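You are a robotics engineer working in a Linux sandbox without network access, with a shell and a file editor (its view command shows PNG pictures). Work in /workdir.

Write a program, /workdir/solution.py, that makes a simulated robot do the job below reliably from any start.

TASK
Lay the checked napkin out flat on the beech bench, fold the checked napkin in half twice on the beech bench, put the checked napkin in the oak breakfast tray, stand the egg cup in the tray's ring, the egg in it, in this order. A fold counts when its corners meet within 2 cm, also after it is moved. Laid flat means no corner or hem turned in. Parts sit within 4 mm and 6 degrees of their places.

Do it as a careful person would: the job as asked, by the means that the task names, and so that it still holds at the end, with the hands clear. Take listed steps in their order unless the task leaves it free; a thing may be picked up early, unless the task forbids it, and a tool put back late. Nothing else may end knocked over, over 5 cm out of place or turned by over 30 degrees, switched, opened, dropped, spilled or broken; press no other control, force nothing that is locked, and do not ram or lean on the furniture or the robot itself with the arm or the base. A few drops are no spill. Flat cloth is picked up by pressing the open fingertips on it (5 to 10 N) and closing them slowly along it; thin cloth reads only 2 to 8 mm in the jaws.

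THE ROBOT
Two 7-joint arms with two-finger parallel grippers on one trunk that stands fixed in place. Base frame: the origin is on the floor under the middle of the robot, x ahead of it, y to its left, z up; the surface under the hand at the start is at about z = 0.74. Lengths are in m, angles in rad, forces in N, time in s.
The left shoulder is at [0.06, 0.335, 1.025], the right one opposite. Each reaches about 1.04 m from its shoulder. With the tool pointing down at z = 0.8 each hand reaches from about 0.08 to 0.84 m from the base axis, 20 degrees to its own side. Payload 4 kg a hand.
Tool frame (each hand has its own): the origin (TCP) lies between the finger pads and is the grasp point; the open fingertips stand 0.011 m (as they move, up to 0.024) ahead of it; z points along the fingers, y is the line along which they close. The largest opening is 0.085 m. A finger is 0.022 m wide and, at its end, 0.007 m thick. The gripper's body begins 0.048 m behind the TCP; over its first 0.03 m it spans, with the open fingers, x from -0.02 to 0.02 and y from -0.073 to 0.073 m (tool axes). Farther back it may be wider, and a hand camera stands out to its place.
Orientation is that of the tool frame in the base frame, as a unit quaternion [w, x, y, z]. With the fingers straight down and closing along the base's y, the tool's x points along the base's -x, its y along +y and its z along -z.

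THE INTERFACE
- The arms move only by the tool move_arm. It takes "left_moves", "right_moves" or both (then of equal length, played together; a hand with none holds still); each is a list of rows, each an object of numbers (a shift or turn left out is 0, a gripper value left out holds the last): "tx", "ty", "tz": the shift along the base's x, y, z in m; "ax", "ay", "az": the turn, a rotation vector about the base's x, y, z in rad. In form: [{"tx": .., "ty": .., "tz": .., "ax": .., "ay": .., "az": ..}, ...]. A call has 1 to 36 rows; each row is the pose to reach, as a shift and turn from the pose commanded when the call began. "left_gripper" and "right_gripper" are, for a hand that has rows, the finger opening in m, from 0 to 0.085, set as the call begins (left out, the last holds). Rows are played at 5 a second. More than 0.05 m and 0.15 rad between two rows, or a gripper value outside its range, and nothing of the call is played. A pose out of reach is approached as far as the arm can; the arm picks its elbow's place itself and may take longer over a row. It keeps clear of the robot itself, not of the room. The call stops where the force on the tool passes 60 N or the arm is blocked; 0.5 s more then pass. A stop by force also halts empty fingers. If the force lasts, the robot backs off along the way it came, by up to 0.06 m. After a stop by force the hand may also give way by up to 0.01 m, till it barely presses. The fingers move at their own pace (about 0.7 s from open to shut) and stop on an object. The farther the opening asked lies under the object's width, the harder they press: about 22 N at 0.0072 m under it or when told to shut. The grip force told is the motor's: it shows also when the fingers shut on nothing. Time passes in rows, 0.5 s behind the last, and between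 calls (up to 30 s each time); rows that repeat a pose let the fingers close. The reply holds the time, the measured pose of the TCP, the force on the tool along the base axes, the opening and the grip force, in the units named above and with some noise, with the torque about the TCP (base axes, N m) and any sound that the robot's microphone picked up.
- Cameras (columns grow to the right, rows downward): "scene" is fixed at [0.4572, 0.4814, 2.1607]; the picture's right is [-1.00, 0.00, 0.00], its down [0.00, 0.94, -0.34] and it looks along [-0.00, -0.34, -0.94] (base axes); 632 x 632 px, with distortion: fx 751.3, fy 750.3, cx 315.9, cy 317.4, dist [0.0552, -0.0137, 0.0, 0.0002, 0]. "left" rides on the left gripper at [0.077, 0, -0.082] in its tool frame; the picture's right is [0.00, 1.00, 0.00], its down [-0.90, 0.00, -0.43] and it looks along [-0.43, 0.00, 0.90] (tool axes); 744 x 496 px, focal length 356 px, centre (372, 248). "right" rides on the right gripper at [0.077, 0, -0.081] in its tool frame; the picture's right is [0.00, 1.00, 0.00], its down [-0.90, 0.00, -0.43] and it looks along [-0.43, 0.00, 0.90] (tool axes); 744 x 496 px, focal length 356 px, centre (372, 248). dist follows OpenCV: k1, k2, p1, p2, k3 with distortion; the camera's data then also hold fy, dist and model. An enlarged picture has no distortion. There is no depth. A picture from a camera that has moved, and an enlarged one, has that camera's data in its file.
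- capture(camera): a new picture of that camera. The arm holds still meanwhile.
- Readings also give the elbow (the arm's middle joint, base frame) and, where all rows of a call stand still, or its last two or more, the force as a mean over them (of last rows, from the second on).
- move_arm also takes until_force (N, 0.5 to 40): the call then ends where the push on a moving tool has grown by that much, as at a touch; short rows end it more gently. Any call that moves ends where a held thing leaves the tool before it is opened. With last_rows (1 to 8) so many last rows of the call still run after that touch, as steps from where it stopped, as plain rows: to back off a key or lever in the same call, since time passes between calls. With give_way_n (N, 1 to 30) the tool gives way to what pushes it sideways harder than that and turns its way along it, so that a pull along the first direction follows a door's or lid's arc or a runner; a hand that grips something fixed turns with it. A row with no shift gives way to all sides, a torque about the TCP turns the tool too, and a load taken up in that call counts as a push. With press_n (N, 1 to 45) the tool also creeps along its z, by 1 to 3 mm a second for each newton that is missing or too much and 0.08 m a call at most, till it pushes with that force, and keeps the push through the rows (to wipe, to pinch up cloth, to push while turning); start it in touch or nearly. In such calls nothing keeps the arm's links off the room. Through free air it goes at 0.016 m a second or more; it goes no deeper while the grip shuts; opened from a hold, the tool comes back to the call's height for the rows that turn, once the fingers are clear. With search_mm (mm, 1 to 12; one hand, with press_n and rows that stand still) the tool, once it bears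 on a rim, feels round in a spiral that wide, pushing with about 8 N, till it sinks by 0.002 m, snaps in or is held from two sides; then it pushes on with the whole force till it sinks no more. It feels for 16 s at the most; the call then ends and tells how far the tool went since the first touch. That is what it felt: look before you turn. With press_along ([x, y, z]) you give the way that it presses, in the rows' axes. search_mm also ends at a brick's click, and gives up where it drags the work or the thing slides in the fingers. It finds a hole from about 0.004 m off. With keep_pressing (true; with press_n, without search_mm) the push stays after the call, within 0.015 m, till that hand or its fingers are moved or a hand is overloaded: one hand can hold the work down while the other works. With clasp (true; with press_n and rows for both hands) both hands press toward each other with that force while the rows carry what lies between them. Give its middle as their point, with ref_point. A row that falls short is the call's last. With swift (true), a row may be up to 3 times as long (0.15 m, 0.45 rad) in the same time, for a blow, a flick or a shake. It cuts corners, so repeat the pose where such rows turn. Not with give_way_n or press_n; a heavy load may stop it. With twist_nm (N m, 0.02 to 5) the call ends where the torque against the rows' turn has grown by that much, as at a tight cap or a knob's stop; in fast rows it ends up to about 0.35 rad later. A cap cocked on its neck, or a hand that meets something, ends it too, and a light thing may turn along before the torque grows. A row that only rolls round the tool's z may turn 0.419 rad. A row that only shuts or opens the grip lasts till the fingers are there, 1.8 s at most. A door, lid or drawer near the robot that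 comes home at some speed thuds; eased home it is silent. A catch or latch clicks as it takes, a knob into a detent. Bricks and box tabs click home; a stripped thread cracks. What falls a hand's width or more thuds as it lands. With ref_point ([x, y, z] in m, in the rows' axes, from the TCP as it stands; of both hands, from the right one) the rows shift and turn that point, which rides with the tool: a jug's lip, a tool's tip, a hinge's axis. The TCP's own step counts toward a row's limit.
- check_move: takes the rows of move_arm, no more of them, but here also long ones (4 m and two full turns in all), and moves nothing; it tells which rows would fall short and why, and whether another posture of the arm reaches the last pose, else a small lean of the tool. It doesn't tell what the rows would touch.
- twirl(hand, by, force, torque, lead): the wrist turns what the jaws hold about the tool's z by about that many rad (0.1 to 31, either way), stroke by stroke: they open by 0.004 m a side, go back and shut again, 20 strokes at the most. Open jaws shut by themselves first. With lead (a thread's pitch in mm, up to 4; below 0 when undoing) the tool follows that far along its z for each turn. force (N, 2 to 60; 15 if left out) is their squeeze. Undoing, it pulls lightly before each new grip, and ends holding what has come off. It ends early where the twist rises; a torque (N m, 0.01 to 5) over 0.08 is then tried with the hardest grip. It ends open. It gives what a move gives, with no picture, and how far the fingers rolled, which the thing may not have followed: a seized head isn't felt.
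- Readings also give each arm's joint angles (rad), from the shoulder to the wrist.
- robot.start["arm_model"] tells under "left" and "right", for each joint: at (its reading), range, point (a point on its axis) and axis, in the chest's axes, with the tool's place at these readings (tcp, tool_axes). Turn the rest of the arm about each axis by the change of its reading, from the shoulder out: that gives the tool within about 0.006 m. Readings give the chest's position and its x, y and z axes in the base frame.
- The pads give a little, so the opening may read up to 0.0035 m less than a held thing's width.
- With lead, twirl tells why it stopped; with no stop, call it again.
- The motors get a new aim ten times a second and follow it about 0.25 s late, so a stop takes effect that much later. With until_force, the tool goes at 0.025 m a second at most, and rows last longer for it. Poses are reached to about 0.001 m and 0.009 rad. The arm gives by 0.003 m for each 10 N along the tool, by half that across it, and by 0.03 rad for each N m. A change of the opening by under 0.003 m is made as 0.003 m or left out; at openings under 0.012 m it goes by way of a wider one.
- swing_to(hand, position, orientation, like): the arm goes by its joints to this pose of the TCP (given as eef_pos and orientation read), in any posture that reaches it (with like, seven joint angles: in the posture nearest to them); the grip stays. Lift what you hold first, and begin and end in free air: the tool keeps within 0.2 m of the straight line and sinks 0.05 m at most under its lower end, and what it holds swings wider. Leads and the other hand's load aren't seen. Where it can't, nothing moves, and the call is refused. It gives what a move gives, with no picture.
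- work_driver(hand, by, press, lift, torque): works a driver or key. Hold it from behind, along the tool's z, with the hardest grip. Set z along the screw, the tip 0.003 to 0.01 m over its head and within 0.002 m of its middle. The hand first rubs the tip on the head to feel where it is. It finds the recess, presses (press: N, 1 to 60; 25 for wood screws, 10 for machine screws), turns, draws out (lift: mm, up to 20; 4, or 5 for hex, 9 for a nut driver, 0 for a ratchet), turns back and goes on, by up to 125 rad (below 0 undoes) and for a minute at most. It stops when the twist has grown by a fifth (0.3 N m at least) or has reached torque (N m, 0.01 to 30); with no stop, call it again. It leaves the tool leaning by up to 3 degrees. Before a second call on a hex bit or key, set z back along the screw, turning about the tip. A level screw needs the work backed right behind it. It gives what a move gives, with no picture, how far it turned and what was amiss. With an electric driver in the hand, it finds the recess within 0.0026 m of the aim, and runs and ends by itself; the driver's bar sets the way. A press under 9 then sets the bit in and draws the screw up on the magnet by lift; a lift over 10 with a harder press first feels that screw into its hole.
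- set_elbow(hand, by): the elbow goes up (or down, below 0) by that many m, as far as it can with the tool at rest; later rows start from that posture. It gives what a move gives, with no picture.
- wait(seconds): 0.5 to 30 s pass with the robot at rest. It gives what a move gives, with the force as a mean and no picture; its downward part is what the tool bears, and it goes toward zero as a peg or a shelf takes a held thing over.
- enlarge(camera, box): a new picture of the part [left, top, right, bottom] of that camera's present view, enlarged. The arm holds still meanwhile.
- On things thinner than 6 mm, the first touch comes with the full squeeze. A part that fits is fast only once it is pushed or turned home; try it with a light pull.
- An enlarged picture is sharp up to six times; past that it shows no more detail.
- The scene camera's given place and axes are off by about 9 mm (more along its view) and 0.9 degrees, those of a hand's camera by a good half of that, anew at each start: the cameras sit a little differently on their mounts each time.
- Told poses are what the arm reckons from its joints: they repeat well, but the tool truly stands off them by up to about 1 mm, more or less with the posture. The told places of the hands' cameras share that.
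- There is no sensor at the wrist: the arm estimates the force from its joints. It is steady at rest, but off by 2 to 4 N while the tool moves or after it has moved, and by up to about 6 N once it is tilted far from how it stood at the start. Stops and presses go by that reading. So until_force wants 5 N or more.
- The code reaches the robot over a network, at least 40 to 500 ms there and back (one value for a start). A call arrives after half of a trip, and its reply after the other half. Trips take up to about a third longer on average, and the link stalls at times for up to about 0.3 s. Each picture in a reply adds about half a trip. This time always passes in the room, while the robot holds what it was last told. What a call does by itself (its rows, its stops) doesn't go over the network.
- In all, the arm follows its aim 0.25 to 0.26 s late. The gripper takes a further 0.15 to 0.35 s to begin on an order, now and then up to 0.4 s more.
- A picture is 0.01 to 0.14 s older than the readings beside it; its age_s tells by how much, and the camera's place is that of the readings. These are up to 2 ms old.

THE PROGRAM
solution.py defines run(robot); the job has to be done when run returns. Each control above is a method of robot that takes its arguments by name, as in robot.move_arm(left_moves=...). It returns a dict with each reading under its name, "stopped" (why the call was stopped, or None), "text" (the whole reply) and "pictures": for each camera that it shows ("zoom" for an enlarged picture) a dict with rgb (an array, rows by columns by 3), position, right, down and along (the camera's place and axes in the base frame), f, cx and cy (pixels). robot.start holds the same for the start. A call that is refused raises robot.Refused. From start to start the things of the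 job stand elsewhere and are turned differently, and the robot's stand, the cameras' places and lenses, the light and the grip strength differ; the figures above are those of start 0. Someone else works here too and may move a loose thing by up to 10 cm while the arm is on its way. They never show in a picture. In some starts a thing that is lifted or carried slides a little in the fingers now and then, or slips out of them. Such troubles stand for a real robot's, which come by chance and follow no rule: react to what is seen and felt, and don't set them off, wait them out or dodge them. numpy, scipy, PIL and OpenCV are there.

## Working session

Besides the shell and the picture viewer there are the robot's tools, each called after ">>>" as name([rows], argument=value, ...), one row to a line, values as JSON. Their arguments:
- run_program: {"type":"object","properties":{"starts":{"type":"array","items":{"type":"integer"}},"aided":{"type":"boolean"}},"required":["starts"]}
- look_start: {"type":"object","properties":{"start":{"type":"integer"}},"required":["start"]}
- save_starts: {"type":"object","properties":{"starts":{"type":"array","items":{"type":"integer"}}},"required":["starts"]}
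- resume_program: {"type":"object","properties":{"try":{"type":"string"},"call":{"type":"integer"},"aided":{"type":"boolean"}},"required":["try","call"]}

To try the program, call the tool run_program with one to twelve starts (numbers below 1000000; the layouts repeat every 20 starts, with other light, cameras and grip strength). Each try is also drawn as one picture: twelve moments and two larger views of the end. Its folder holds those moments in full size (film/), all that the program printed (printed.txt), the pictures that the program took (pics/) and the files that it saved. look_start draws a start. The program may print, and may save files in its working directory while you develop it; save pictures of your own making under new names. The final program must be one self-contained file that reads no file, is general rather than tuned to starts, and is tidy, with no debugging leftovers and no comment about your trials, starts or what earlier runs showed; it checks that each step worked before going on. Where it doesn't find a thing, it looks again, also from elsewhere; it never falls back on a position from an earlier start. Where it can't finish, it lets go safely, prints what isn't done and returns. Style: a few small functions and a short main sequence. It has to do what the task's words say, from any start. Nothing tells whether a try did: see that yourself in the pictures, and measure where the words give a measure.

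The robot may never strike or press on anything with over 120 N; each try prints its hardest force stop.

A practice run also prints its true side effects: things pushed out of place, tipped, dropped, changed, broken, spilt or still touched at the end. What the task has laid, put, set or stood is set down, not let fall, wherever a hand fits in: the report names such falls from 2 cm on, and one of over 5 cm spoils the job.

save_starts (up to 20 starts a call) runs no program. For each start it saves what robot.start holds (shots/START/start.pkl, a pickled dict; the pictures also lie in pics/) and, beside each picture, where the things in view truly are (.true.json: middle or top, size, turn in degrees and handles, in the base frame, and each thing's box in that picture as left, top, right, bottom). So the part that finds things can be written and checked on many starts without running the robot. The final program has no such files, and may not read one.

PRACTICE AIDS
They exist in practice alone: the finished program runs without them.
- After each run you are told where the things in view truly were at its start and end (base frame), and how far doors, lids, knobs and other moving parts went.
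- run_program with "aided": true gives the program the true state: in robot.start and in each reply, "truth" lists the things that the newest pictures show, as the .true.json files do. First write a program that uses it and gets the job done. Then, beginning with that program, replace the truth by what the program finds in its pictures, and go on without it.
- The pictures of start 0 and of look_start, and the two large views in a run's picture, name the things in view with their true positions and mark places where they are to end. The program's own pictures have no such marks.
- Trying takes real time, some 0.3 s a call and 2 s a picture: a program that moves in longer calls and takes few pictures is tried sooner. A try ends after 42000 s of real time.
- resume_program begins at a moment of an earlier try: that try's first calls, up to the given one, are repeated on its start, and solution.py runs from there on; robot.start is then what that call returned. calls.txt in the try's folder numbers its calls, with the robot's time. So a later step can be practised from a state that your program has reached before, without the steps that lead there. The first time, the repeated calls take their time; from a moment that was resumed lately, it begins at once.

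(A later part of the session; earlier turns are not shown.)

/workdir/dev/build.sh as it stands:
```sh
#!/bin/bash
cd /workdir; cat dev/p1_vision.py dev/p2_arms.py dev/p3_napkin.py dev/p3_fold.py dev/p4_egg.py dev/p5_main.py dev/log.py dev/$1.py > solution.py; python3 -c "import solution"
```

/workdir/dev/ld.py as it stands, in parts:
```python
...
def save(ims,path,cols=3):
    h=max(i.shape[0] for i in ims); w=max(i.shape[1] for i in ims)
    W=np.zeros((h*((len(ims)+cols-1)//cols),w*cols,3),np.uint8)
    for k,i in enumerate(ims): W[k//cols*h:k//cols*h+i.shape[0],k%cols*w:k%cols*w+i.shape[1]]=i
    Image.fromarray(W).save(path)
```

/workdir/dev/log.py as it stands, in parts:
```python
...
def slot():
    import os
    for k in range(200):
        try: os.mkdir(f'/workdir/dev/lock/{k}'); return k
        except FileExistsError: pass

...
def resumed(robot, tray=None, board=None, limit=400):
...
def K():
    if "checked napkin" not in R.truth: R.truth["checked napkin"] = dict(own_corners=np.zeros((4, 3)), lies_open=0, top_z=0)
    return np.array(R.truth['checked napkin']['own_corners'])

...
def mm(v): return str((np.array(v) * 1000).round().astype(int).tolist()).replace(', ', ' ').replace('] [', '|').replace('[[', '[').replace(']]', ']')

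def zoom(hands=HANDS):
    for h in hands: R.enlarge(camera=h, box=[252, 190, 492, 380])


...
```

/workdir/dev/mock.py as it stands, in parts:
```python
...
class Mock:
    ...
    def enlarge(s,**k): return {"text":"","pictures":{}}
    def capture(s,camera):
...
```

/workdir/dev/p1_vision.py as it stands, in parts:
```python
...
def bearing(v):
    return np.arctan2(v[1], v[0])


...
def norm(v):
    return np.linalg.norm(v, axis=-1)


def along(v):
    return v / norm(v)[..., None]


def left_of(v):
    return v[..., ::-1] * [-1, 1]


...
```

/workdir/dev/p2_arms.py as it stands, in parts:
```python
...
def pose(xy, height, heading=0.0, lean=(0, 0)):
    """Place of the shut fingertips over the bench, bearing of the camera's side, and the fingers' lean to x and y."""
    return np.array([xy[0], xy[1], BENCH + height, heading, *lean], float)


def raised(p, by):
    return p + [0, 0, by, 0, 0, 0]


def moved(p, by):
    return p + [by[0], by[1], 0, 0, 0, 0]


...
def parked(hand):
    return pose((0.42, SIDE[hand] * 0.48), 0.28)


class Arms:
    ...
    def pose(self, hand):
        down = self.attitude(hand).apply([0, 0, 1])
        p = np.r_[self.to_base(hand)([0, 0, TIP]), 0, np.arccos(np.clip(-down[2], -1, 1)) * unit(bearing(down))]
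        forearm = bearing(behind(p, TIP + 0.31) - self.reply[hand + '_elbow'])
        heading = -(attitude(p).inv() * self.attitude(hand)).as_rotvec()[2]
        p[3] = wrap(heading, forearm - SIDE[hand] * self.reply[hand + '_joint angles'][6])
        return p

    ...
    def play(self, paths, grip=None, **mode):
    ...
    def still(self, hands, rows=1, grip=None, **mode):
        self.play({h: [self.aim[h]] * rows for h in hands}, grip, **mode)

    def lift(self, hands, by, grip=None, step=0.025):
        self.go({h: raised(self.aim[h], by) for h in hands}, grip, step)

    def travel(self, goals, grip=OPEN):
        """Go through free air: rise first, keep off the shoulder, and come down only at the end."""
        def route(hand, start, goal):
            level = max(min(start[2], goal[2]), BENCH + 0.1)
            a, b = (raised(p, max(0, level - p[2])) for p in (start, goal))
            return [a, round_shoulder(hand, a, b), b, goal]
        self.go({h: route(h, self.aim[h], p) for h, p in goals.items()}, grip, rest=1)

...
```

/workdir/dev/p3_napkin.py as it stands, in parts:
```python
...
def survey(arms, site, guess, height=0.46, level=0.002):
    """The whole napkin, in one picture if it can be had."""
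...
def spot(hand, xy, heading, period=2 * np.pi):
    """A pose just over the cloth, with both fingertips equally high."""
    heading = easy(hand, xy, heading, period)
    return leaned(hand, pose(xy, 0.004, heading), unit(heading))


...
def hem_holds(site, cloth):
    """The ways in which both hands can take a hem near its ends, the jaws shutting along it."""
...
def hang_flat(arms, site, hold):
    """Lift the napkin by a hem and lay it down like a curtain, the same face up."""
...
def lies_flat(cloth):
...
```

```bash
cd /workdir; cat dev/p4_egg.py dev/p5_main.py dev/log.py dev/x43.py
```

```text
# ---------------------------------------------------------------- the egg cup and the egg

CLEAR = 0.072                   # height over the bench at which a carried thing's foot clears the egg
SEEN = 0.8                      # match from which a circle is believed
IN_CUP = TRAY_FLOOR + 0.02      # height of the egg's foot in the cup


def floor_at(site, xy):
    return BOARD[2] if depth_in(BOARD, site.board, xy) > -0.003 else TRAY_FLOOR if depth_in(TRAY, site.tray, xy) > 0 else BENCH


def search(arms, site, thing, guess):
    """Roughly where a round thing stands; where it is not near the guess, the rest of the bench is looked over."""
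    for xy in (guess, site.board.xy, site.middle, site.tray.xy, site.board.xy + (0.2, 0), site.board.xy + (0, -0.15)):
        seen = find_circle(arms.look_at(xy, 0.24), thing, xy, 0.2, floor_at(site, xy))
        if seen.match > SEEN:
            return seen.xy
    raise Trouble(f'the {thing.name} is not in sight')


def standing_back(p):
    """The pose from which the camera looks nearly straight down on what is under p."""
    return moved(p, -(0.055 + 0.04 * norm(p[4:])) * unit(p[3]))


def stance(hand, xy, lean):
    """A pose over xy with this lean, from which the hand can look and go down; None if it has none."""
    for heading in bearing(xy - shoulder(hand)[:2]) + SIDE[hand] * np.array([0, -0.5, 0.5, -1, 1, -1.5]):
        p = pose(xy, CLEAR + 0.028, heading, lean * unit(heading))
        if all(reaches(hand, q, 0.012) for q in (p, raised(p, -CLEAR), standing_back(p))):
            return p


def carrier(start, goal):
    """The hand that can carry a thing upright from start to goal with the least lean, and that lean."""
    for lean in np.arange(0, 0.8, 0.03):
        for hand in HANDS:
            if all(stance(hand, xy, lean) is not None for xy in (start, goal)):
                return hand, lean
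    raise Trouble('no hand reaches both places')


def sight(arms, hand, p, thing, floor):
    """Where a round thing near p stands, as seen from straight above."""
    for _ in range(3):
        arms.travel({hand: standing_back(p)}, None)
        seen = find_circle(arms.look(hand), thing, p[:2], 0.11, floor)
        if seen.match < SEEN:
            break
        if norm(seen.xy - p[:2]) < 0.015:
            return seen.xy
        p = np.r_[seen.xy, p[2:]]
    raise Trouble(f'the {thing.name} is not where it was')


def grasp(arms, site, hand, p, thing):
    """Take the thing near p and lift it; gives the height of the fingertips over its foot."""
    arms.travel({h: standing_back(p) if h == hand else parked(h) for h in HANDS})
    xy = sight(arms, hand, p, thing, floor_at(site, p[:2]))
    floor, hold, width = floor_at(site, xy), thing.hold + 0.011 * norm(p[4:]), 2 * thing.radius
    low = np.r_[xy, floor + hold, p[3:]]
    if not reaches(hand, low):
        raise Trouble(f'the {thing.name} was moved')
    arms.go({hand: np.r_[xy, p[2:]]}, width + 0.021, rest=2)
    arms.go({hand: low}, until_force=9)
    seen = find_circle(arms.look(hand), thing, xy, 0.03, floor)
    if norm(arms.aim[hand][:3] - low[:3]) > 0.005 or seen.match < 0.4 or norm(seen.xy - xy) > 0.007:
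        raise Trouble(f'the {thing.name} is not between the fingers')
    arms.go({hand: low}, width + 0.008)
    arms.still([hand], 3, width - 0.008)
    arms.go({hand: [raised(low, 0.02), raised(low, BENCH + CLEAR - floor)]}, step=0.02)
    if not arms.holds(hand):
        raise Trouble(f'the {thing.name} is not in the hand')
    return hold


def lower(arms, hand, xy, height):
    """Lower the held thing at xy until it is borne. Gives how far over that height the fingertips then stand."""
    low = np.r_[xy, height, arms.aim[hand][3:]]
    arms.go({hand: [np.r_[xy, arms.aim[hand][2:]], raised(low, 0.028)]}, step=0.02, rest=2)
    arms.go({hand: raised(low, -0.01)}, step=0.003, until_force=5)
    return arms.aim[hand][2] - height


def let_go(arms, hand):
    width = arms.opening(hand)
    for more in (0.004, 0.018):
        arms.still([hand], 2, min(OPEN, width + more))
    arms.lift([hand], 0.08)


def set_aside(arms, site):
    """Bring the hands up, and stand what one of them holds at the free place. Gives that place, if one did."""
    arms.go({h: raised(p, max(0, BENCH + 0.1 - p[2])) for h, p in arms.aim.items()}, step=0.025)
    xy = site.middle - (0.08, 0)
    for hand in filter(arms.holds, HANDS):
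        arms.travel({hand: np.r_[xy, arms.aim[hand][2:]]}, None)
        lower(arms, hand, xy, BENCH + 0.02)
        let_go(arms, hand)
        return xy


def stand_in(arms, site, thing, holder, goal, foot, known=None):
    """Stand the thing in its holder near goal. Gives where the hand let go of it.

    `known` is such a place for the holder itself; it is truer than sight as long as the two agree.
    """
    start = site.board.xy
    for _ in range(6):
        try:
            start = search(arms, site, thing, start)
            hand, lean = carrier(start, goal)
            hold = grasp(arms, site, hand, stance(hand, start, lean), thing)
            over = stance(hand, goal, lean)
            goal = sight(arms, hand, over, holder, TRAY_FLOOR)
            if not arms.holds(hand):
                raise Trouble(f'the {thing.name} slipped')
            xy = known if known is not None and norm(known - goal) < 0.004 else goal
            if lower(arms, hand, xy, foot + hold) > thing.early:
                raise Trouble(f'the {thing.name} is borne too high')
            placed, start = arms.aim[hand][:2], goal
            let_go(arms, hand)
            if norm(sight(arms, hand, np.r_[goal, over[2:]], thing, foot) - goal) > 0.006:
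                raise Trouble(f'the {thing.name} does not sit in the {holder.name}')
            return placed
        except Trouble as trouble:
            print(f'placing the {thing.name}:', trouble)
            aside = set_aside(arms, site)
            start = start if aside is None else aside
    raise Trouble(f'the {thing.name} would not go into the {holder.name}')


# ---------------------------------------------------------------- the job

def run(robot):
    arms = Arms(robot)
    undone = ['the napkin folded in the tray', 'the egg cup in its ring', 'the egg in the cup']
    try:
        serve_napkin(arms, Site(arms))
        undone.pop(0)
        site = Site(arms)
        cup = stand_in(arms, site, CUP, RING, search(arms, site, RING, site.tray.xy), TRAY_FLOOR)
        undone.pop(0)
        stand_in(arms, site, EGG, CUP, cup, IN_CUP, cup)
    except Trouble as trouble:
        print(f'Stopped, as {trouble}. Not done: ' + ', '.join(undone) + '.')
    with suppress(Trouble):
        arms.park(HANDS)


# ================= DEV
import time, json, pickle, traceback
class Logged:
    def __init__(s, robot, limit=400):
        s.r = robot; s.start = robot.start; s.Refused = robot.Refused; s.n = 0; s.t0 = time.time(); s.log = open('log.txt', 'w'); s.limit = limit; s.held = False
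        s.truth = {t['name'] + ('' if 'centre' in t else ' top'): t for t in robot.start.get('truth') or []}; s.t = robot.start['time_s']; s.tb = s.t
    def __getattr__(s, name):
        def call(**k):
            if s.t - s.tb > s.limit: raise SystemError('time limit')
            r = getattr(s.r, name)(**k); s.n += 1; s.t = r.get('time_s') or s.t
            extra = [l for l in r['text'].split('\n') if not l.startswith(('left_', 'right_', 'chest', 'time_s', 'left joints', 'right joints', 'stopped in', 'stops so far'))]
            fr = [f.name for f in traceback.extract_stack()[:-1] if f.filename.endswith('solution.py') and f.name not in ('play', 'run', 'wrapped')]
            args = {a: (len(v) if isinstance(v, list) and a.endswith('moves') else v) for a, v in k.items()}
            s.log.write(f"[{s.n}] {'>'.join(fr[-3:])} t={s.t} real={time.time()-s.t0:.0f} {args} {(r.get('stopped') or '')[:90]} " + ' | '.join(f"{h[0]} {r[h+'_eef_pos']} F{r[h+'_contact_force']} o{r[h+'_opening']} g{r[h+'_grip_force']} q7 {r[h+'_joint angles'][6]}" for h in HANDS if h+'_eef_pos' in r) + str(extra if 'left_eef_pos' in r and extra else '') + '\n')
            if 'left_eef_pos' in r and (extra or r.get('stopped') and 'lower' not in fr): print(f'  [{s.n}]', fr[-3:], (r.get('stopped') or '')[:70], extra)
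            held = any(r.get(h + '_grip_force', 0) > 8 and r[h + '_opening'] > 0.03 for h in HANDS)
            for t in r.get('truth') or []:
                key = t['name'] + ('' if 'centre' in t else ' top'); old = s.truth.get(key); s.truth[key] = t
                if t['name'] == 'checked napkin': s.log.write(f"      NAPKIN {(np.array(t['own_corners'])*1000).round().astype(int).tolist()} {t['lies_open']} {t['top_z']}\n")
                elif old and 'centre' in t and norm(np.subtract(old['centre'], t['centre'])) > 0.003 and not s.held and not held: print(f'  [{s.n}] MOVED', key, old['centre'], t['centre'], t.get('tilt'))
            s.log.flush(); s.held = held if 'left_eef_pos' in r else s.held
            return r
        return call
    def nap(s, tag=''):
        t = s.truth.get('checked napkin')
        if not t: print(f'[{s.n}] t={s.t}', tag); return
        K = np.array(t['own_corners']); D = norm(K[:, None] - K)
        sides = (norm(K - np.roll(K, 1, 0)) * 1000).round().astype(int).tolist()
        print(f'[{s.n}] t={s.t}', tag, (K * 1000).round().astype(int).tolist(), 'sides', sides, f'max {D.max()*1000:.0f}', t['lies_open'], t['top_z'])

def traced(name, after=None):
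    f = globals()[name]
    def wrapped(*a, **k):
        if not after: print('  >', name)
        out = f(*a, **k)
        if after: after(out)
        return out
    globals()[name] = wrapped

def describe(c):
    tips = c.four_tips(); s = f'seen {c.area/NAPKIN**2:.2f}'
    if tips and c.area > 0.85 * NAPKIN ** 2:
        xy = np.array([t.xy for t in tips]); s += f' m{min(t.match for t in tips):.2f} {(norm(xy-np.roll(xy,-1,0))*1000).round().astype(int).tolist()} h{min(c.hem_match(a,b) for a,b in zip(tips,tips[1:]+tips[:1])):.2f}'
    t = R.truth.get('checked napkin')
    if t and t['lies_open'] > 0.85: k = K(); s += f" | {t['lies_open']} {(norm(k - np.roll(k, 1, 0)) * 1000).round().astype(int).tolist()} {t['top_z']}"
    print(f'[{R.n}] t={R.t:.0f}', s.replace(', ', ' '), end=' ')

def begin(robot, limit=400):
    global R, START
    import os
    R = Logged(robot, limit); START = int(os.getcwd().split('start')[-1]) if 'start' in os.getcwd() else 0
    traced('survey', describe)
    for n in ('fetch',): traced(n)
    return R

def slot():
    import os
    for k in range(200):
        try: os.mkdir(f'/workdir/dev/lock/{k}'); return k
        except FileExistsError: pass

SITES = {100: ((0.5, 0.321, 0.007), (0.404, -0.342, 0)), 89: ((0.455, 0.272, 0.014), (0.342, -0.404, -0.04)), 114: ((0.399, 0.371, 0), (0.302, -0.287, -0.14)), 80: ((0.506, 0.321, 0.007), (0.404, -0.341, 0))}
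def resumed(robot, tray=None, board=None, limit=400):
    begin(robot, limit)
    if tray is None and START in SITES: tray, board = SITES[START]
    r = R.wait(seconds=0.5)
    if r['left_opening'] < 0.03 or r['right_opening'] < 0.03: Arms.swing = lambda *a: None
    R.start = dict(r, pictures={h: R.capture(camera=h)['pictures'][h] for h in HANDS})
    if tray is None:
        arms = Arms(R); site = Site(arms); print('site', [tuple(np.r_[f.xy, f.turn].round(3).tolist()) for f in (site.tray, site.board)]); return arms, site
    site = Site.__new__(Site); it = iter([Frame(np.array(f[:2]), f[2], 1) for f in (tray, board)])
    globals()['locate'], keep = (lambda *a: next(it)), locate
    arms = Arms(R); site.__init__(arms); globals()['locate'] = keep
    return arms, site

def K():
    if "checked napkin" not in R.truth: R.truth["checked napkin"] = dict(own_corners=np.zeros((4, 3)), lies_open=0, top_z=0)
    return np.array(R.truth['checked napkin']['own_corners'])

def rel(tag, arms=None):
    k = K(); m = k.mean(0)
    if arms or norm(k[:, None] - k).max() < 0.1:
        c = np.array(R.truth['checked napkin'].get('centre', m)); d = along(c[:2] - m[:2]); a = bearing(d) + np.pi / 4
        k = (k - m) @ np.array([[*unit(a), 0], [*left_of(unit(a)), 0], [0, 0, 1]]).T + m
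    print(f'[{R.n}]', tag, mm(k - np.r_[m[:2], BENCH]), f'max {norm(k[:, None] - k).max()*1000:.0f}', 'top', mm(R.truth['checked napkin']['top_z'] - BENCH), mm(m[:2]) if not arms else '')

def mm(v): return str((np.array(v) * 1000).round().astype(int).tolist()).replace(', ', ' ').replace('] [', '|').replace('[[', '[').replace(']]', ']')

def zoom(hands=HANDS):
    for h in hands: R.enlarge(camera=h, box=[252, 190, 492, 380])


def tell(tag, arms, K0):
    print(f'[{R.n}]', tag, mm(K() - K0), [arms.opening(h) for h in HANDS])

def worst(cloth):
    box = cloth.box(); gaps = [norm(cloth.edge - xy).min() for xy in box]; i = int(np.argmax(gaps))
    return box[i], box[i - 2], gaps[i]

def rub(arms, site, cloth, path, force):
    corner, opposite, gap = worst(cloth); inward = along(opposite - corner)
    hand = 'left' if corner[1] > opposite[1] else 'right'
    spots = [spot(hand, corner + d * inward, bearing(left_of(inward)), np.pi) for d in path]
    arms.travel({h: raised(spots[0], 0.03) if h == hand else parked(h) for h in HANDS}, 0.0)
    arms.go({hand: spots[0]})
    arms.still([hand], 3, press_n=force); p0 = arms.aim[hand]
    for p in spots[1:]: arms.go({hand: np.r_[(p0 + p - spots[0])[:2], arms.aim[hand][2:]]}, step=0.01, press_n=force); print('  ', mm(K()[1]), mm(arms.aim[hand][:2]))
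    arms.lift([hand], 0.05, 0.02)

def flick(arms, site, cloth, depth, up):
    corner, opposite, gap = worst(cloth); inward = along(opposite - corner)
    hand = 'left' if corner[1] > opposite[1] else 'right'
    p = spot(hand, corner + depth * inward, bearing(left_of(inward)), np.pi)
    arms.travel({h: raised(p, 0.1) if h == hand else parked(h) for h in HANDS})
    pinch(arms, {hand: p}, 0.045, rise=up); print('  up', mm(K()[1]), mm(arms.aim[hand][:3])); zoom([hand])
    arms.go({hand: [raised(p, 0.02), moved(raised(p, 0.004), 0.02 * inward), moved(p, 0.03 * inward)]}, step=0.015); print('  down', mm(K()[1]))
    arms.still([hand], 4, press_n=6)
    for share in (1 / 2, 1):
        arms.play({hand: [moved(arms.aim[hand], -s * 0.04 * inward) for s in (0, 1 / 6, 1 / 3, 1 / 2)]}, share * 0.045, press_n=6)
    arms.lift([hand], 0.05)

def run(robot):
    arms, site = resumed(robot, (0.498, 0.471, 0.0), (0.413, -0.184, -0.077), limit=420); k = slot()
    def see():
        cloth = survey(arms, site, site.middle); print('FLAT' if lies_flat(cloth) else '', mm(worst(cloth)[2])); return cloth
    cloth = see()
    if k == 0:
        rub(arms, site, cloth, (0.033, 0.06, 0.09, 0.06, 0.03), 15); cloth = see()
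    if k == 1:
        flick(arms, site, cloth, 0.055, 0.04); cloth = see()
    if k == 2:
        for i in range(2):
            corner = worst(cloth)[0]
            hold = max(hem_holds(site, cloth), key=lambda h: h.merit - 30 * min(norm(p[:2] - corner) for p in h.spots.values())); hang_flat(arms, site, hold); cloth = see()
            if worst(cloth)[2] < 0.012: break
```

```bash
cd /workdir; ls runs | tail -30; cat runs/195_start124/printed.txt | cut -c1-200; ls runs/195_start124 runs/195_start124/pics | head -80; cat dev/sv.py dev/g.sh
```

```text
177_start100
178_start100
179_start100
180_start100
181_start89
182_start114
183_start100
184_start80
185_start89
186_start114
187_start89
188_start114
189_start114
190_start114
191_start89
192_start89
193_start89
194_start89
195_start120
195_start121
195_start122
195_start123
195_start124
195_start125
195_start126
195_start127
196_start124
197_start124
198_start124
199_start124
[6] t=13 seen 0.22    corner
[32] t=78 seen 0.62    hem
spreading the napkin: a pinch took no cloth
[47] t=110 seen 0.60    part hem
[63] t=148 seen 0.89 m0.08 [351 347 370 312] h-0.96 | 0.89 [369 311 320 348] 0.763    part hem
[79] t=190 seen 0.89 m0.17 [331 343 372 363] h-0.93 | 0.89 [366 299 315 360] 0.768   [87] ['hang_flat', 'drape', 'go'] stopped in row 11 (left hand): the arm was blocked (arm near the other ['left han
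   hem
spreading the napkin: stopped in row 11 (left hand): the arm was blocked (arm near the other arm); the commanded pose is now the measured one
  [88] ['set_down', 'park', 'still']  ['stops so far: 1']
  [89] ['park', 'lift', 'go']  ['left hand out of reach, approached as far as the arm can: row 2 (row 2: the arm would meet the other arm; short by 0.016 m and 0.0 rad)', 'stops so far: 1']
  [90] ['park', 'travel', 'go']  ['stops so far: 1']
  [91] ['lay_flat', 'set_down', 'go']  ['stops so far: 1']
  [92] ['set_down', 'park', 'still']  ['stops so far: 1']
  [93] ['park', 'lift', 'go']  ['stops so far: 1']
  [94] ['park', 'travel', 'go']  ['stops so far: 1']
  [95] ['look_at', 'travel', 'go']  ['stops so far: 1']
[96] t=237 seen 0.21   [97] ['open_out', 'travel', 'go']  ['stops so far: 1']
  [98] ['pinch', 'travel', 'go']  ['stops so far: 1']
  [99] ['open_out', 'pinch', 'go']  ['stops so far: 1']
  [100] ['pinch', 'shut', 'still']  ['stops so far: 1']
  [101] ['open_out', 'pinch', 'shut']  ['stops so far: 1']
  [102] ['open_out', 'pinch', 'shut']  ['stops so far: 1']
  [103] ['open_out', 'pinch', 'shut']  ['stops so far: 1']
  [104] ['pinch', 'lift', 'go']  ['stops so far: 1']
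  [105] ['spread', 'open_out', 'go']  ['stops so far: 1']
  [106] ['spread', 'open_out', 'go']  ['stops so far: 1']
  [107] ['tail_spot', 'travel', 'go']  ['stops so far: 1']
  [109] ['pinch', 'travel', 'go']  ['stops so far: 1']
  [110] ['open_out', 'pinch', 'go']  ['stops so far: 1']
  [111] ['pinch', 'shut', 'still']  ['stops so far: 1']
  [112] ['open_out', 'pinch', 'shut']  ['stops so far: 1']
  [113] ['open_out', 'pinch', 'shut']  ['stops so far: 1']
  [114] ['open_out', 'pinch', 'shut']  ['stops so far: 1']
  [115] ['pinch', 'lift', 'go']  ['stops so far: 1']
  [116] ['open_out', 'drape', 'go']  ['stops so far: 1']
  [117] ['open_out', 'drape', 'go']  ['stops so far: 1']
  [118] ['open_out', 'release', 'still']  ['stops so far: 1']
  [119] ['release', 'lift', 'go']  ['stops so far: 1']
   corner
  [120] ['look_at', 'travel', 'go']  ['stops so far: 1']
[121] t=303 seen 0.48   [122] ['pinch', 'travel', 'go']  ['stops so far: 1']
  [123] ['hang_flat', 'pinch', 'go']  ['stops so far: 1']
  [124] ['pinch', 'shut', 'still']  ['stops so far: 1']
  [125] ['hang_flat', 'pinch', 'shut']  ['stops so far: 1']
  [126] ['hang_flat', 'pinch', 'shut']  ['stops so far: 1']
  [127] ['hang_flat', 'pinch', 'shut']  ['stops so far: 1']
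  [128] ['pinch', 'lift', 'go']  ['stops so far: 1']
  [129] ['hang_flat', 'drape', 'go']  ['stops so far: 1']
  [130] ['hang_flat', 'drape', 'go']  ['stops so far: 1']
  [131] ['spread', 'hang_flat', 'go']  ['stops so far: 1']
  [132] ['hang_flat', 'unpinch', 'still']  ['stops so far: 1']
  [133] ['spread', 'hang_flat', 'unpinch']  ['stops so far: 1']
  [134] ['spread', 'hang_flat', 'unpinch']  ['stops so far: 1']
  [135] ['unpinch', 'lift', 'go']  ['stops so far: 1']
   part hem
  [136] ['look_at', 'travel', 'go']  ['stops so far: 1']
[137] t=343 seen 0.43   [138] ['pinch', 'travel', 'go']  ['stops so far: 1']
  [139] ['hang_flat', 'pinch', 'go']  ['stops so far: 1']
  [140] ['pinch', 'shut', 'still']  ['stops so far: 1']
  [141] ['hang_flat', 'pinch', 'shut']  ['stops so far: 1']
  [142] ['hang_flat', 'pinch', 'shut']  ['stops so far: 1']
  [143] ['hang_flat', 'pinch', 'shut']  ['stops so far: 1']
  [144] ['pinch', 'lift', 'go']  ['stops so far: 1']
  [145] ['hang_flat', 'drape', 'go']  ['stops so far: 1']
  [146] ['hang_flat', 'drape', 'go']  ['stops so far: 1']
  [147] ['spread', 'hang_flat', 'go']  ['stops so far: 1']
  [148] ['hang_flat', 'unpinch', 'still']  ['stops so far: 1']
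  [149] ['spread', 'hang_flat', 'unpinch']  ['stops so far: 1']
  [150] ['spread', 'hang_flat', 'unpinch']  ['stops so far: 1']
  [151] ['unpinch', 'lift', 'go']  ['stops so far: 1']
   part hem
  [152] ['look_at', 'travel', 'go']  ['stops so far: 1']
[153] t=383 seen 0.77   [154] ['pinch', 'travel', 'go']  ['stops so far: 1']
  [155] ['hang_flat', 'pinch', 'go']  ['stops so far: 1']
  [156] ['pinch', 'shut', 'still']  ['stops so far: 1']
  [157] ['hang_flat', 'pinch', 'shut']  ['stops so far: 1']
  [158] ['hang_flat', 'pinch', 'shut']  ['stops so far: 1']
  [159] ['hang_flat', 'pinch', 'shut']  ['stops so far: 1']
  [160] ['pinch', 'lift', 'go']  ['stops so far: 1']
  [161] ['hang_flat', 'drape', 'go']  ['stops so far: 1']
  [162] ['hang_flat', 'drape', 'go']  ['stops so far: 1']
  [163] ['spread', 'hang_flat', 'go']  ['stops so far: 1']
  [164] ['hang_flat', 'unpinch', 'still']  ['stops so far: 1']
  [165] ['spread', 'hang_flat', 'unpinch']  ['stops so far: 1']
  [166] ['spread', 'hang_flat', 'unpinch']  ['stops so far: 1']
  [167] ['unpinch', 'lift', 'go']  ['stops so far: 1']
   hem
  [168] ['look_at', 'travel', 'go']  ['stops so far: 1']
[169] t=426 seen 0.83   [170] ['pinch', 'travel', 'go']  ['stops so far: 1']
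  [171] ['hang_flat', 'pinch', 'go']  ['stops so far: 1']
  [172] ['pinch', 'shut', 'still']  ['stops so far: 1']
  [173] ['hang_flat', 'pinch', 'shut']  ['stops so far: 1']
  [174] ['hang_flat', 'pinch', 'shut']  ['stops so far: 1']
  [175] ['hang_flat', 'pinch', 'shut']  ['stops so far: 1']
  [176] ['pinch', 'lift', 'go']  ['stops so far: 1']
  [177] ['hang_flat', 'drape', 'go']  ['stops so far: 1']
  [178] ['hang_flat', 'drape', 'go']  ['stops so far: 1']
  [179] ['spread', 'hang_flat', 'go']  ['stops so far: 1']
  [180] ['hang_flat', 'unpinch', 'still']  ['stops so far: 1']
  [181] ['spread', 'hang_flat', 'unpinch']  ['stops so far: 1']
  [182] ['spread', 'hang_flat', 'unpinch']  ['stops so far: 1']
  [183] ['unpinch', 'lift', 'go']  ['stops so far: 1']
   hem
  [184] ['look_at', 'travel', 'go']  ['stops so far: 1']
[185] t=466 seen 0.98 m0.02 [369 373 340 374] h-0.10 | 0.97 [374 331 347 368] 0.752   [186] ['smooth', 'travel', 'go']  ['stops so far: 1']
  [187] ['spread', 'smooth', 'go']  ['stops so far: 1']
  [188] ['spread', 'smooth', 'still']  ['stops so far: 1']
  [189] ['spread', 'smooth', 'go']  ['stops so far: 1']
  [190] ['smooth', 'lift', 'go']  ['stops so far: 1']
   smooth
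  [191] ['look_at', 'travel', 'go']  ['stops so far: 1']
[192] t=487 seen 0.99 m0.18 [370 375 347 374] h-0.10 | 0.99 [374 343 345 370] 0.749   [193] ['smooth', 'travel', 'go']  ['stops so far: 1']
  [194] ['spread', 'smooth', 'go']  ['stops so far: 1']
  [195] ['spread', 'smooth', 'still']  ['stops so far: 1']
  [196] ['spread', 'smooth', 'go']  ['stops so far: 1']
  [197] ['smooth', 'lift', 'go']  ['stops so far: 1']
   smooth
  [198] ['look_at', 'travel', 'go']  ['stops so far: 1']
[199] t=506 seen 0.98 | 0.98 [374 345 345 369] 0.75   [200] ['pinch', 'travel', 'go']  ['stops so far: 1']
  [201] ['hang_flat', 'pinch', 'go']  ['stops so far: 1']
  [202] ['pinch', 'shut', 'still']  ['stops so far: 1']
  [203] ['hang_flat', 'pinch', 'shut']  ['stops so far: 1']
  [204] ['hang_flat', 'pinch', 'shut']  ['stops so far: 1']
  [205] ['hang_flat', 'pinch', 'shut']  ['stops so far: 1']
  [206] ['pinch', 'lift', 'go']  ['stops so far: 1']
  [207] ['hang_flat', 'drape', 'go']  ['stops so far: 1']
  [208] ['hang_flat', 'drape', 'go']  ['stops so far: 1']
  [209] ['spread', 'hang_flat', 'go']  ['stops so far: 1']
  [210] ['hang_flat', 'unpinch', 'still']  ['stops so far: 1']
  [211] ['spread', 'hang_flat', 'unpinch']  ['stops so far: 1']
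  [212] ['spread', 'hang_flat', 'unpinch']  ['stops so far: 1']
  [213] ['unpinch', 'lift', 'go']  ['stops so far: 1']
   hem
  [214] ['look_at', 'travel', 'go']  ['stops so far: 1']
[215] t=548 seen 0.99 | 0.98 [374 340 349 373] 0.75   [216] ['pinch', 'travel', 'go']  ['stops so far: 1']
  [217] ['hang_flat', 'pinch', 'go']  ['stops so far: 1']
  [218] ['pinch', 'shut', 'still']  ['stops so far: 1']
  [219] ['hang_flat', 'pinch', 'shut']  ['stops so far: 1']
  [220] ['hang_flat', 'pinch', 'shut']  ['stops so far: 1']
  [221] ['hang_flat', 'pinch', 'shut']  ['stops so far: 1']
  [222] ['pinch', 'lift', 'go']  ['stops so far: 1']
  [223] ['hang_flat', 'drape', 'go']  ['stops so far: 1']
  [224] ['hang_flat', 'drape', 'go']  ['stops so far: 1']
  [225] ['spread', 'hang_flat', 'go']  ['stops so far: 1']
  [226] ['hang_flat', 'unpinch', 'still']  ['stops so far: 1']
  [227] ['spread', 'hang_flat', 'unpinch']  ['stops so far: 1']
  [228] ['spread', 'hang_flat', 'unpinch']  ['stops so far: 1']
  [229] ['unpinch', 'lift', 'go']  ['stops so far: 1']
   hem
  [230] ['look_at', 'travel', 'go']  ['stops so far: 1']
[231] t=588 seen 0.99 | 1.0 [374 340 349 374] 0.75   [232] ['open_out', 'travel', 'go']  ['stops so far: 1']
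  [233] ['pinch', 'travel', 'go']  ['stops so far: 1']
  [234] ['open_out', 'pinch', 'go']  ['stops so far: 1']
  [235] ['pinch', 'shut', 'still']  ['stops so far: 1']
  [236] ['open_out', 'pinch', 'shut']  ['stops so far: 1']
  [237] ['open_out', 'pinch', 'shut']  ['stops so far: 1']
  [238] ['open_out', 'pinch', 'shut']  ['stops so far: 1']
  [239] ['pinch', 'lift', 'go']  ['stops so far: 1']
  [240] ['spread', 'open_out', 'go']  ['stops so far: 1']
  [241] ['spread', 'open_out', 'go']  ['stops so far: 1']
  [242] ['spread', 'open_out', 'go']  ['stops so far: 1']
  [243] ['tail_spot', 'travel', 'go']  ['stops so far: 1']
   corner
END time limit
runs/195_start124:
calls.txt
film
film.png
log.txt
pics
printed.txt
solution.py

runs/195_start124/pics:
000_left.json
000_left.png
000_right.json
000_right.png
000_scene.json
000_scene.png
003_left.json
003_left.png
005_right.json
005_right.png
008_right.json
008_right.png
026_left.json
026_left.png
044_left.json
044_left.png
064_left.json
064_left.png
085_left.json
085_left.png
105_left.json
105_left.png
125_left.json
125_left.png
140_left.json
140_left.png
155_left.json
155_left.png
173_left.json
173_left.png
190_left.json
190_left.png
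208_left.json
208_left.png
226_left.json
226_left.png
234_left.json
234_left.png
241_left.json
241_left.png
259_left.json
259_left.png
276_left.json
276_left.png
"""sv.py cols half kind runs... : draw the pictures taken by function `kind` in these runs"""
import sys,re; sys.path.insert(0,'/workdir/dev')
from t1 import *
def shots(run,kind):
    fs=[f for f in sorted(glob.glob(f'/workdir/runs/{run}/pics/*.png'),key=lambda f:int(f.split('/')[-1].split('_')[0])) if '/000_' not in f]
    L=open(f'/workdir/runs/{run}/log.txt').read().split('\n'); out=[]
    ms=[(re.match(r"\[(\d+)\] (\S*) .*'camera': '(\w+)'",l),i) for i,l in enumerate(L)]; ms=[(m,i) for m,i in ms if m]
    for (m,i),f in zip(ms,fs[len(fs)-len(ms):]):
        if re.search(kind,m[2]): out.append((f,int(m[1]),np.array(eval(L[i+1].split('NAPKIN ')[1].split(']]')[0]+']]'))/1000 if 'NAPKIN' in L[i+1] else None))
    return out
if __name__=='__main__':
    cols,half,kind=int(sys.argv[1]),float(sys.argv[2]),sys.argv[3]; ims=[]; sl=eval('slice(%s)'%os.environ.get('N','99')); SZ=int(os.environ.get('SZ',300))
    for run in sys.argv[4:]:
        for f,n,K in shots(run,kind)[sl]:
            if 'scene' in f: continue
            p=cal(f); c=see_napkin(p,centre_of(p),half)
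            if not c: continue
            im=draw(c,f"{run.replace('_start','s')} [{n}] {f[-12:-4]}",SZ)
            if K is not None:
                for j,k in enumerate(K): cv2.putText(im,str(j),tuple(int(SZ*(1-v/(2*half)))+d for v,d in zip((k[:2]-c.top.origin)[::-1],(-3,4))),0,0.4,(0,255,0),1)
            ims.append(im)
    save(ims,'/tmp/a.png',cols)
#!/bin/bash
# g.sh run from to : compact log
awk -v a=$2 -v b=$3 '/^\[/{n=substr($1,2)+0} n>=a&&n<=b' /workdir/runs/$1/log.txt | sed -E "s/ real=[0-9]+//; s/\{[^}]*\}//; s/ F\[[^]]*\]//g; s/ g[0-9.]+//g; s/\['stops so far: 1'\]//; s/, / /g; s/([0-9]\.[0-9]{3})[0-9]/\1/g" | cut -c1-${4:-210}
```

```bash
cd /workdir; N=0,12 SZ=300 python3 dev/sv.py 4 0.27 survey 195_start124
```

```text
(no output)
```

View /tmp/a.png

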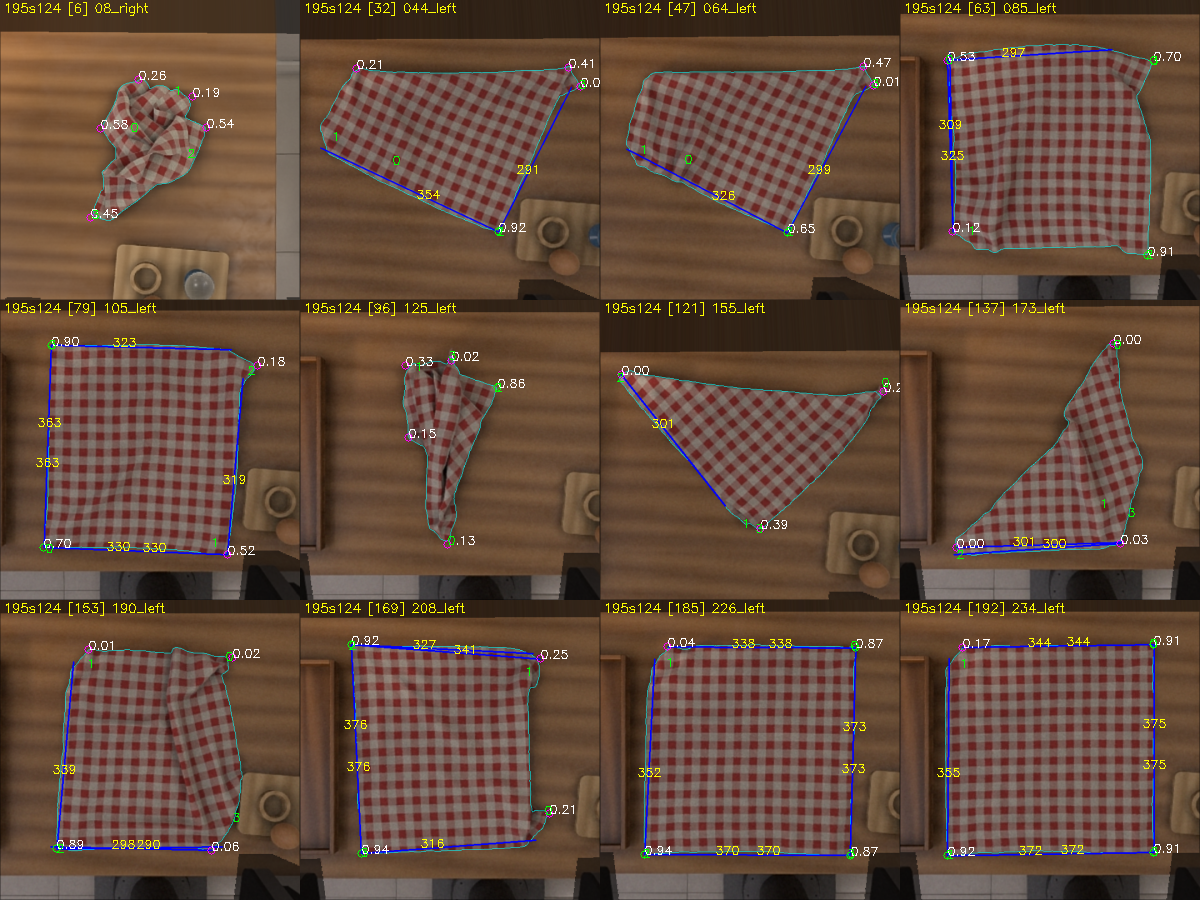

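```bash
cd /workdir; for r in 196 197 198 199; do echo $r; cut -c1-170 runs/${r}_start124/printed.txt; ls runs/${r}_start124/pics | grep png | tr '\n' ' '; echo; done
```

```text
196
site [(0.498, 0.471, 0.0), (0.413, -0.184, -0.077)]
[10] t=504 seen 0.99 | 0.99 [374 343 345 370] 0.749  28
[20] t=525 seen 0.81  58
[36] t=566 seen 0.83  14
[44] t=586 seen 0.79  42
235_left.png 237_left.png 238_right.png 241_left.png 243_right.png 245_left.png 254_left.png 256_left.png 274_left.png 282_left.png 
197
[6] t=495 seen 0.99 m0.16 [372 375 344 377] h0.08 | 0.99 [374 343 345 370] 0.749  28
   [652 272 740] [661 280]
   [628 248 740] [638 257]
   [644 263 740] [653 271]
   [670 290 740] [679 299]
[16] t=515 seen 0.99 m0.18 [372 377 345 375] h0.15 | 0.99 [375 343 344 370] 0.75  29
236_left.png 238_left.png 239_right.png 242_left.png 253_left.png 
198
[6] t=495 seen 0.99 m0.17 [372 375 344 377] h0.10 | 0.99 [374 343 345 370] 0.749  28
  up [656 279 758] [660 282 773]
  down [642 265 740]
[22] t=525 seen 0.93 | 0.93 [374 328 329 363] 0.762  53
236_left.png 238_left.png 239_right.png 242_left.png 251_zoom.png 259_left.png 
199
[6] t=495 seen 0.99 m0.16 [372 375 344 377] h0.08 | 0.99 [374 343 345 370] 0.749  28
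[22] t=536 seen 0.99 m0.05 [374 378 339 374] h-0.15 | 0.99 [375 335 345 371] 0.75  27
[38] t=576 seen 0.95 m0.02 [359 379 341 378] h-0.69 | 0.94 [375 333 345 356] 0.755  20
236_left.png 238_left.png 239_right.png 242_left.png 259_left.png 277_left.png 
```

```bash
cd /workdir; cat > dev/x44.py <<'EOF'

def worst(cloth):
    box = cloth.box(); gaps = [norm(cloth.edge - xy).min() for xy in box]; i = int(np.argmax(gaps))
    return box[i], box[i - 2], gaps[i]

def run(robot):
    arms, site = resumed(robot, (0.498, 0.471, 0.0), (0.413, -0.184, -0.077), limit=420); k = slot()
    def see():
        cloth = survey(arms, site, site.middle); print('FLAT' if lies_flat(cloth) else '', mm(worst(cloth)[2])); return cloth
    cloth = see()
    corner = worst(cloth)[0]
    hold = max(hem_holds(site, cloth), key=lambda h: 30 * min(norm(p[:2] - corner) for p in h.spots.values()) - 30 * abs(h.spots['left'][0] - h.spots['right'][0]))
    print(hold.way, mm(hold.spots['left'][:2]), mm(hold.spots['right'][:2]))
    if k == 0:
        go = arms.go
        def hook(goals, grip=None, step=0.045, rest=0, **mode):
            go(goals, grip, step, rest, **mode)
            if step == 0.04 and rest == 3:
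                R.capture(camera='scene'); print('hang', mm(K()))
                arms.play({h: [moved(raised(p, 0.02), (-0.12 * (i % 2), 0)) for i in range(1, 11)] + [p] * 6 for h, p in arms.aim.items()}, swift=True)
                R.capture(camera='scene'); print('shaken', mm(K()))
        arms.go = hook
        hang_flat(arms, site, hold); cloth = see()
    if k == 1:
        hang_flat(arms, site, hold._replace(way=-hold.way)); cloth = see()
        xy = K()[1][:2]
        arms.travel({'left': pose(xy - (0.05, 0), 0.08), 'right': parked('right')}); R.capture(camera='left'); zoom(['left'])
EOF
dev/build.sh x44; rm -rf dev/lock; mkdir dev/lock
```

```text
(no output)
```

>>> resume_program(try="195_start124", call=192, aided=true)

```text
start 124: the program ran to its end; ended at 545 s after 25 calls; force stops 0; side effects: none; picture: runs/200_start124/film.png
truly, at the start (base frame, m): checked napkin middle [0.65, -0.148, 0.761], its own corners [[0.682, -0.119, 0.741], [0.749, -0.198, 0.747], [0.635, -0.221, 0.764], [0.526, -0.049, 0.743]], 21% lying open; beech bench top [0.685, 0.29, 0.74], turned -90.0 degrees; oak breakfast tray top [0.543, 0.47, 0.746], turned -90.0 degrees; egg cup middle [0.408, -0.234, 0.771], turned -5.0 degrees; boiled egg middle [0.366, -0.156, 0.777], turned -52.0 degrees; egg board middle [0.411, -0.189, 0.752], turned -5.0 degrees; oak breakfast tray middle [0.505, 0.47, 0.751], turned -90.0 degrees
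truly, at the end (base frame, m): checked napkin middle [0.512, 0.13, 0.742], its own corners [[0.699, -0.055, 0.744], [0.67, 0.283, 0.741], [0.323, 0.316, 0.741], [0.325, -0.054, 0.743]], 98% lying open; beech bench top [0.685, 0.29, 0.74], turned -90.0 degrees; oak breakfast tray top [0.543, 0.47, 0.746], turned -90.0 degrees; egg cup middle [0.408, -0.234, 0.771], turned -5.0 degrees; boiled egg middle [0.366, -0.156, 0.777], turned -52.0 degrees; egg board middle [0.411, -0.189, 0.752], turned -5.0 degrees
[6] t=495 seen 0.99 m0.16 [372 375 344 377] h0.11 | 0.99 [374 343 345 370] 0.749  28
-1 [339 284] [342 -23]
hang [804 -56 821|786 286 839|781 274 1114|782 -16 1114]
shaken [783 -50 815|785 294 842|782 274 1115|782 -16 1114]
[25] t=544 seen 0.99 m0.11 [374 376 344 379] h-0.10 | 0.98 [374 339 349 370] 0.75  28
```

>>> resume_program(try="195_start124", call=192, aided=true)

```text
start 124: the program ran to its end; ended at 539 s after 25 calls; force stops 0; side effects: none; picture: runs/201_start124/film.png
truly, at the start (base frame, m): checked napkin middle [0.65, -0.148, 0.761], its own corners [[0.682, -0.119, 0.741], [0.749, -0.198, 0.747], [0.635, -0.221, 0.764], [0.526, -0.049, 0.743]], 21% lying open; beech bench top [0.685, 0.29, 0.74], turned -90.0 degrees; oak breakfast tray top [0.543, 0.47, 0.746], turned -90.0 degrees; egg cup middle [0.408, -0.234, 0.771], turned -5.0 degrees; boiled egg middle [0.366, -0.156, 0.777], turned -52.0 degrees; egg board middle [0.411, -0.189, 0.752], turned -5.0 degrees; oak breakfast tray middle [0.505, 0.47, 0.751], turned -90.0 degrees
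truly, at the end (base frame, m): checked napkin middle [0.571, 0.118, 0.742], its own corners [[0.393, -0.071, 0.745], [0.414, 0.278, 0.759], [0.678, 0.309, 0.741], [0.676, -0.05, 0.743]], 85% lying open; beech bench top [0.685, 0.29, 0.74], turned -90.0 degrees; oak breakfast tray top [0.543, 0.47, 0.746], turned -90.0 degrees; egg cup middle [0.408, -0.234, 0.771], turned -5.0 degrees; boiled egg middle [0.366, -0.156, 0.777], turned -52.0 degrees; oak breakfast tray middle [0.505, 0.47, 0.751], turned -90.0 degrees; egg board middle [0.411, -0.189, 0.752], turned -5.0 degrees
[6] t=495 seen 0.99 m0.15 [372 375 344 377] h0.09 | 0.99 [374 343 345 370] 0.749  28
-1 [339 283] [342 -23]
[22] t=533 seen 0.86  30
```

```bash
cd /workdir; ls runs/201_start124/pics | grep png | tr '\n' ' '; python3 -c "
from PIL import Image; import glob
fs=sorted(glob.glob('runs/201_start124/pics/*.png'))[-3:]
ims=[Image.open(f).convert('RGB') for f in fs]; ims=[i.resize((int(i.width*400/i.height),400)) for i in ims]
W=Image.new('RGB',(sum(i.width for i in ims),400)); x=0
for i in ims: W.paste(i,(x,0)); x+=i.width
W.save('/tmp/a.png')"
```

```text
236_left.png 238_left.png 239_right.png 242_left.png 259_left.png 261_left.png 262_zoom.png 
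```

View /tmp/a.png

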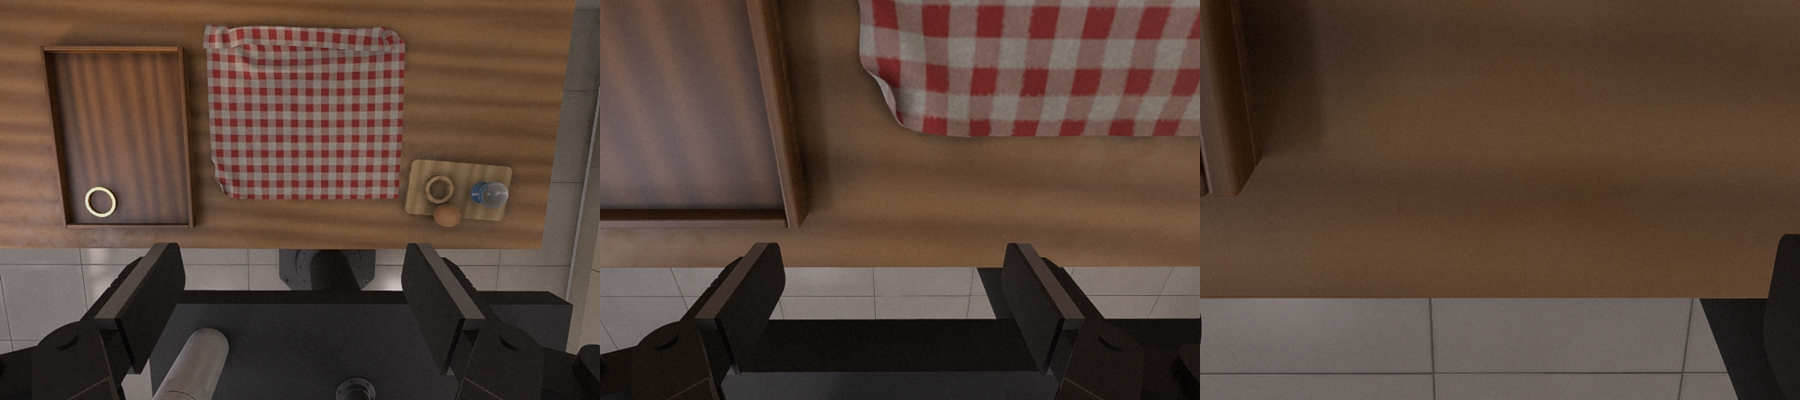

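```bash
cd /workdir; cat > dev/x45.py <<'EOF'

def run(robot):
    arms, site = resumed(robot, (0.498, 0.471, 0.0), (0.413, -0.184, -0.077), limit=420); k = slot()
    def see():
        cloth = survey(arms, site, site.middle); print('FLAT' if lies_flat(cloth) else '', mm(K())); return cloth
    def close():
        arms.travel({'left': pose(K()[1][:2] - (0.0, 0.03), 0.06), 'right': parked('right')}); R.enlarge(camera='left', box=[150, 20, 450, 240])
    cloth = see(); close()
    box = cloth.box(); corner = box[0]; inward = along(box[2] - corner) * [1, 1]; inward = along(np.sign(inward))
    spots = [spot('left', corner + d * inward, bearing(left_of(inward)), np.pi) for d in (0.07, 0.012)]
    arms.travel({'left': raised(spots[0], 0.03)}, 0.0)
    arms.go({'left': spots[0]})
    arms.still(['left'], 3, press_n=4)
    arms.go({'left': moved(arms.aim['left'], spots[1] - spots[0])}, step=0.01, press_n=4); print(mm(K()[1]))
    arms.lift(['left'], 0.05, 0.02)
    cloth = see(); close()
    hold = max(hem_holds(site, cloth), key=lambda h: h.merit)
    hang_flat(arms, site, hold); cloth = see()
EOF
dev/build.sh x45; tail -3 runs/201_start124/calls.txt | cut -c1-100
```

```text
215 537.5 s move_arm
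216 537.8 s capture
217 538.3 s enlarge
```

>>> resume_program(try="201_start124", call=214, aided=true)

```text
start 124: the program crashed; ended at 594 s after 30 calls; force stops 0; side effects: none; picture: runs/202_start124/film.png
truly, at the start (base frame, m): checked napkin middle [0.65, -0.148, 0.761], its own corners [[0.682, -0.119, 0.741], [0.749, -0.198, 0.747], [0.635, -0.221, 0.764], [0.526, -0.049, 0.743]], 21% lying open; beech bench top [0.685, 0.29, 0.74], turned -90.0 degrees; oak breakfast tray top [0.543, 0.47, 0.746], turned -90.0 degrees; egg cup middle [0.408, -0.234, 0.771], turned -5.0 degrees; boiled egg middle [0.366, -0.156, 0.777], turned -52.0 degrees; egg board middle [0.411, -0.189, 0.752], turned -5.0 degrees; oak breakfast tray middle [0.505, 0.47, 0.751], turned -90.0 degrees
truly, at the end (base frame, m): checked napkin middle [0.512, 0.138, 0.742], its own corners [[0.327, -0.045, 0.742], [0.356, 0.307, 0.758], [0.683, 0.333, 0.746], [0.693, -0.039, 0.741]], 95% lying open; beech bench top [0.685, 0.29, 0.74], turned -90.0 degrees; oak breakfast tray top [0.543, 0.47, 0.746], turned -90.0 degrees; egg cup middle [0.408, -0.234, 0.771], turned -5.0 degrees; boiled egg middle [0.366, -0.156, 0.777], turned -52.0 degrees; egg board middle [0.411, -0.189, 0.752], turned -5.0 degrees; oak breakfast tray middle [0.505, 0.47, 0.751], turned -90.0 degrees
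[5] t=538 seen 0.86  [393 -71 745|414 278 759|678 309 741|676 -50 743]
[376 317 759]
[14] t=556 seen 0.86  [354 -34 745|376 316 759|641 340 741|638 -12 743]
  [30] ['unpinch', 'lift', 'go'] stopped in row 3 (left hand): the held thing left the tool; the comman []
Traceback (most recent call last):
  File "solution.py", line 1319, in run
    hang_flat(arms, site, hold); cloth = see()
    ~~~~~~~~~^^^^^^^^^^^^^^^^^^
  File "solution.py", line 812, in hang_flat
    unpinch(arms, NIP, {h: (NIP / 2 + TUCK + 0.006 + min(abs(hold.shift), 0.012)) * outward[h] + 0.008 * way for h in HANDS})
    ~~~~~~~^^^^^^^^^^^^^^^^^^^^^^^^^^^^^^^^^^^^^^^^^^^^^^^^^^^^^^^^^^^^^^^^^^^^^^^^^^^^^^^^^^^^^^^^^^^^^^^^^^^^^^^^^^^^^^^^^^
  File "solution.py", line 685, in unpinch
    arms.lift(HANDS, 0.05)
    ~~~~~~~~~^^^^^^^^^^^^^
  File "solution.py", line 528, in lift
    self.go({h: raised(self.aim[h], by) for h in hands}, grip, step)
    ~~~~~~~^^^^^^^^^^^^^^^^^^^^^^^^^^^^^^^^^^^^^^^^^^^^^^^^^^^^^^^^^
  File "solution.py", line 522, in go
    self.play({h: np.stack([np.interp(times, marks, k) for k in way.T], 1) for h, way in ways.items()}, grip, **mode)
    ~~~~~~~~~^^^^^^^^^^^^^^^^^^^^^^^^^^^^^^^^^^^^^^^^^^^^^^^^^^^^^^^^^^^^^^^^^^^^^^^^^^^^^^^^^^^^^^^^^^^^^^^^^^^^^^^^
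  File "solution.py", line 508, in play
    raise Trouble(self.reply['stopped'])
<run_path>.Trouble: stopped in row 3 (left hand): the held thing left the tool; the commanded pose is now the measured one
```

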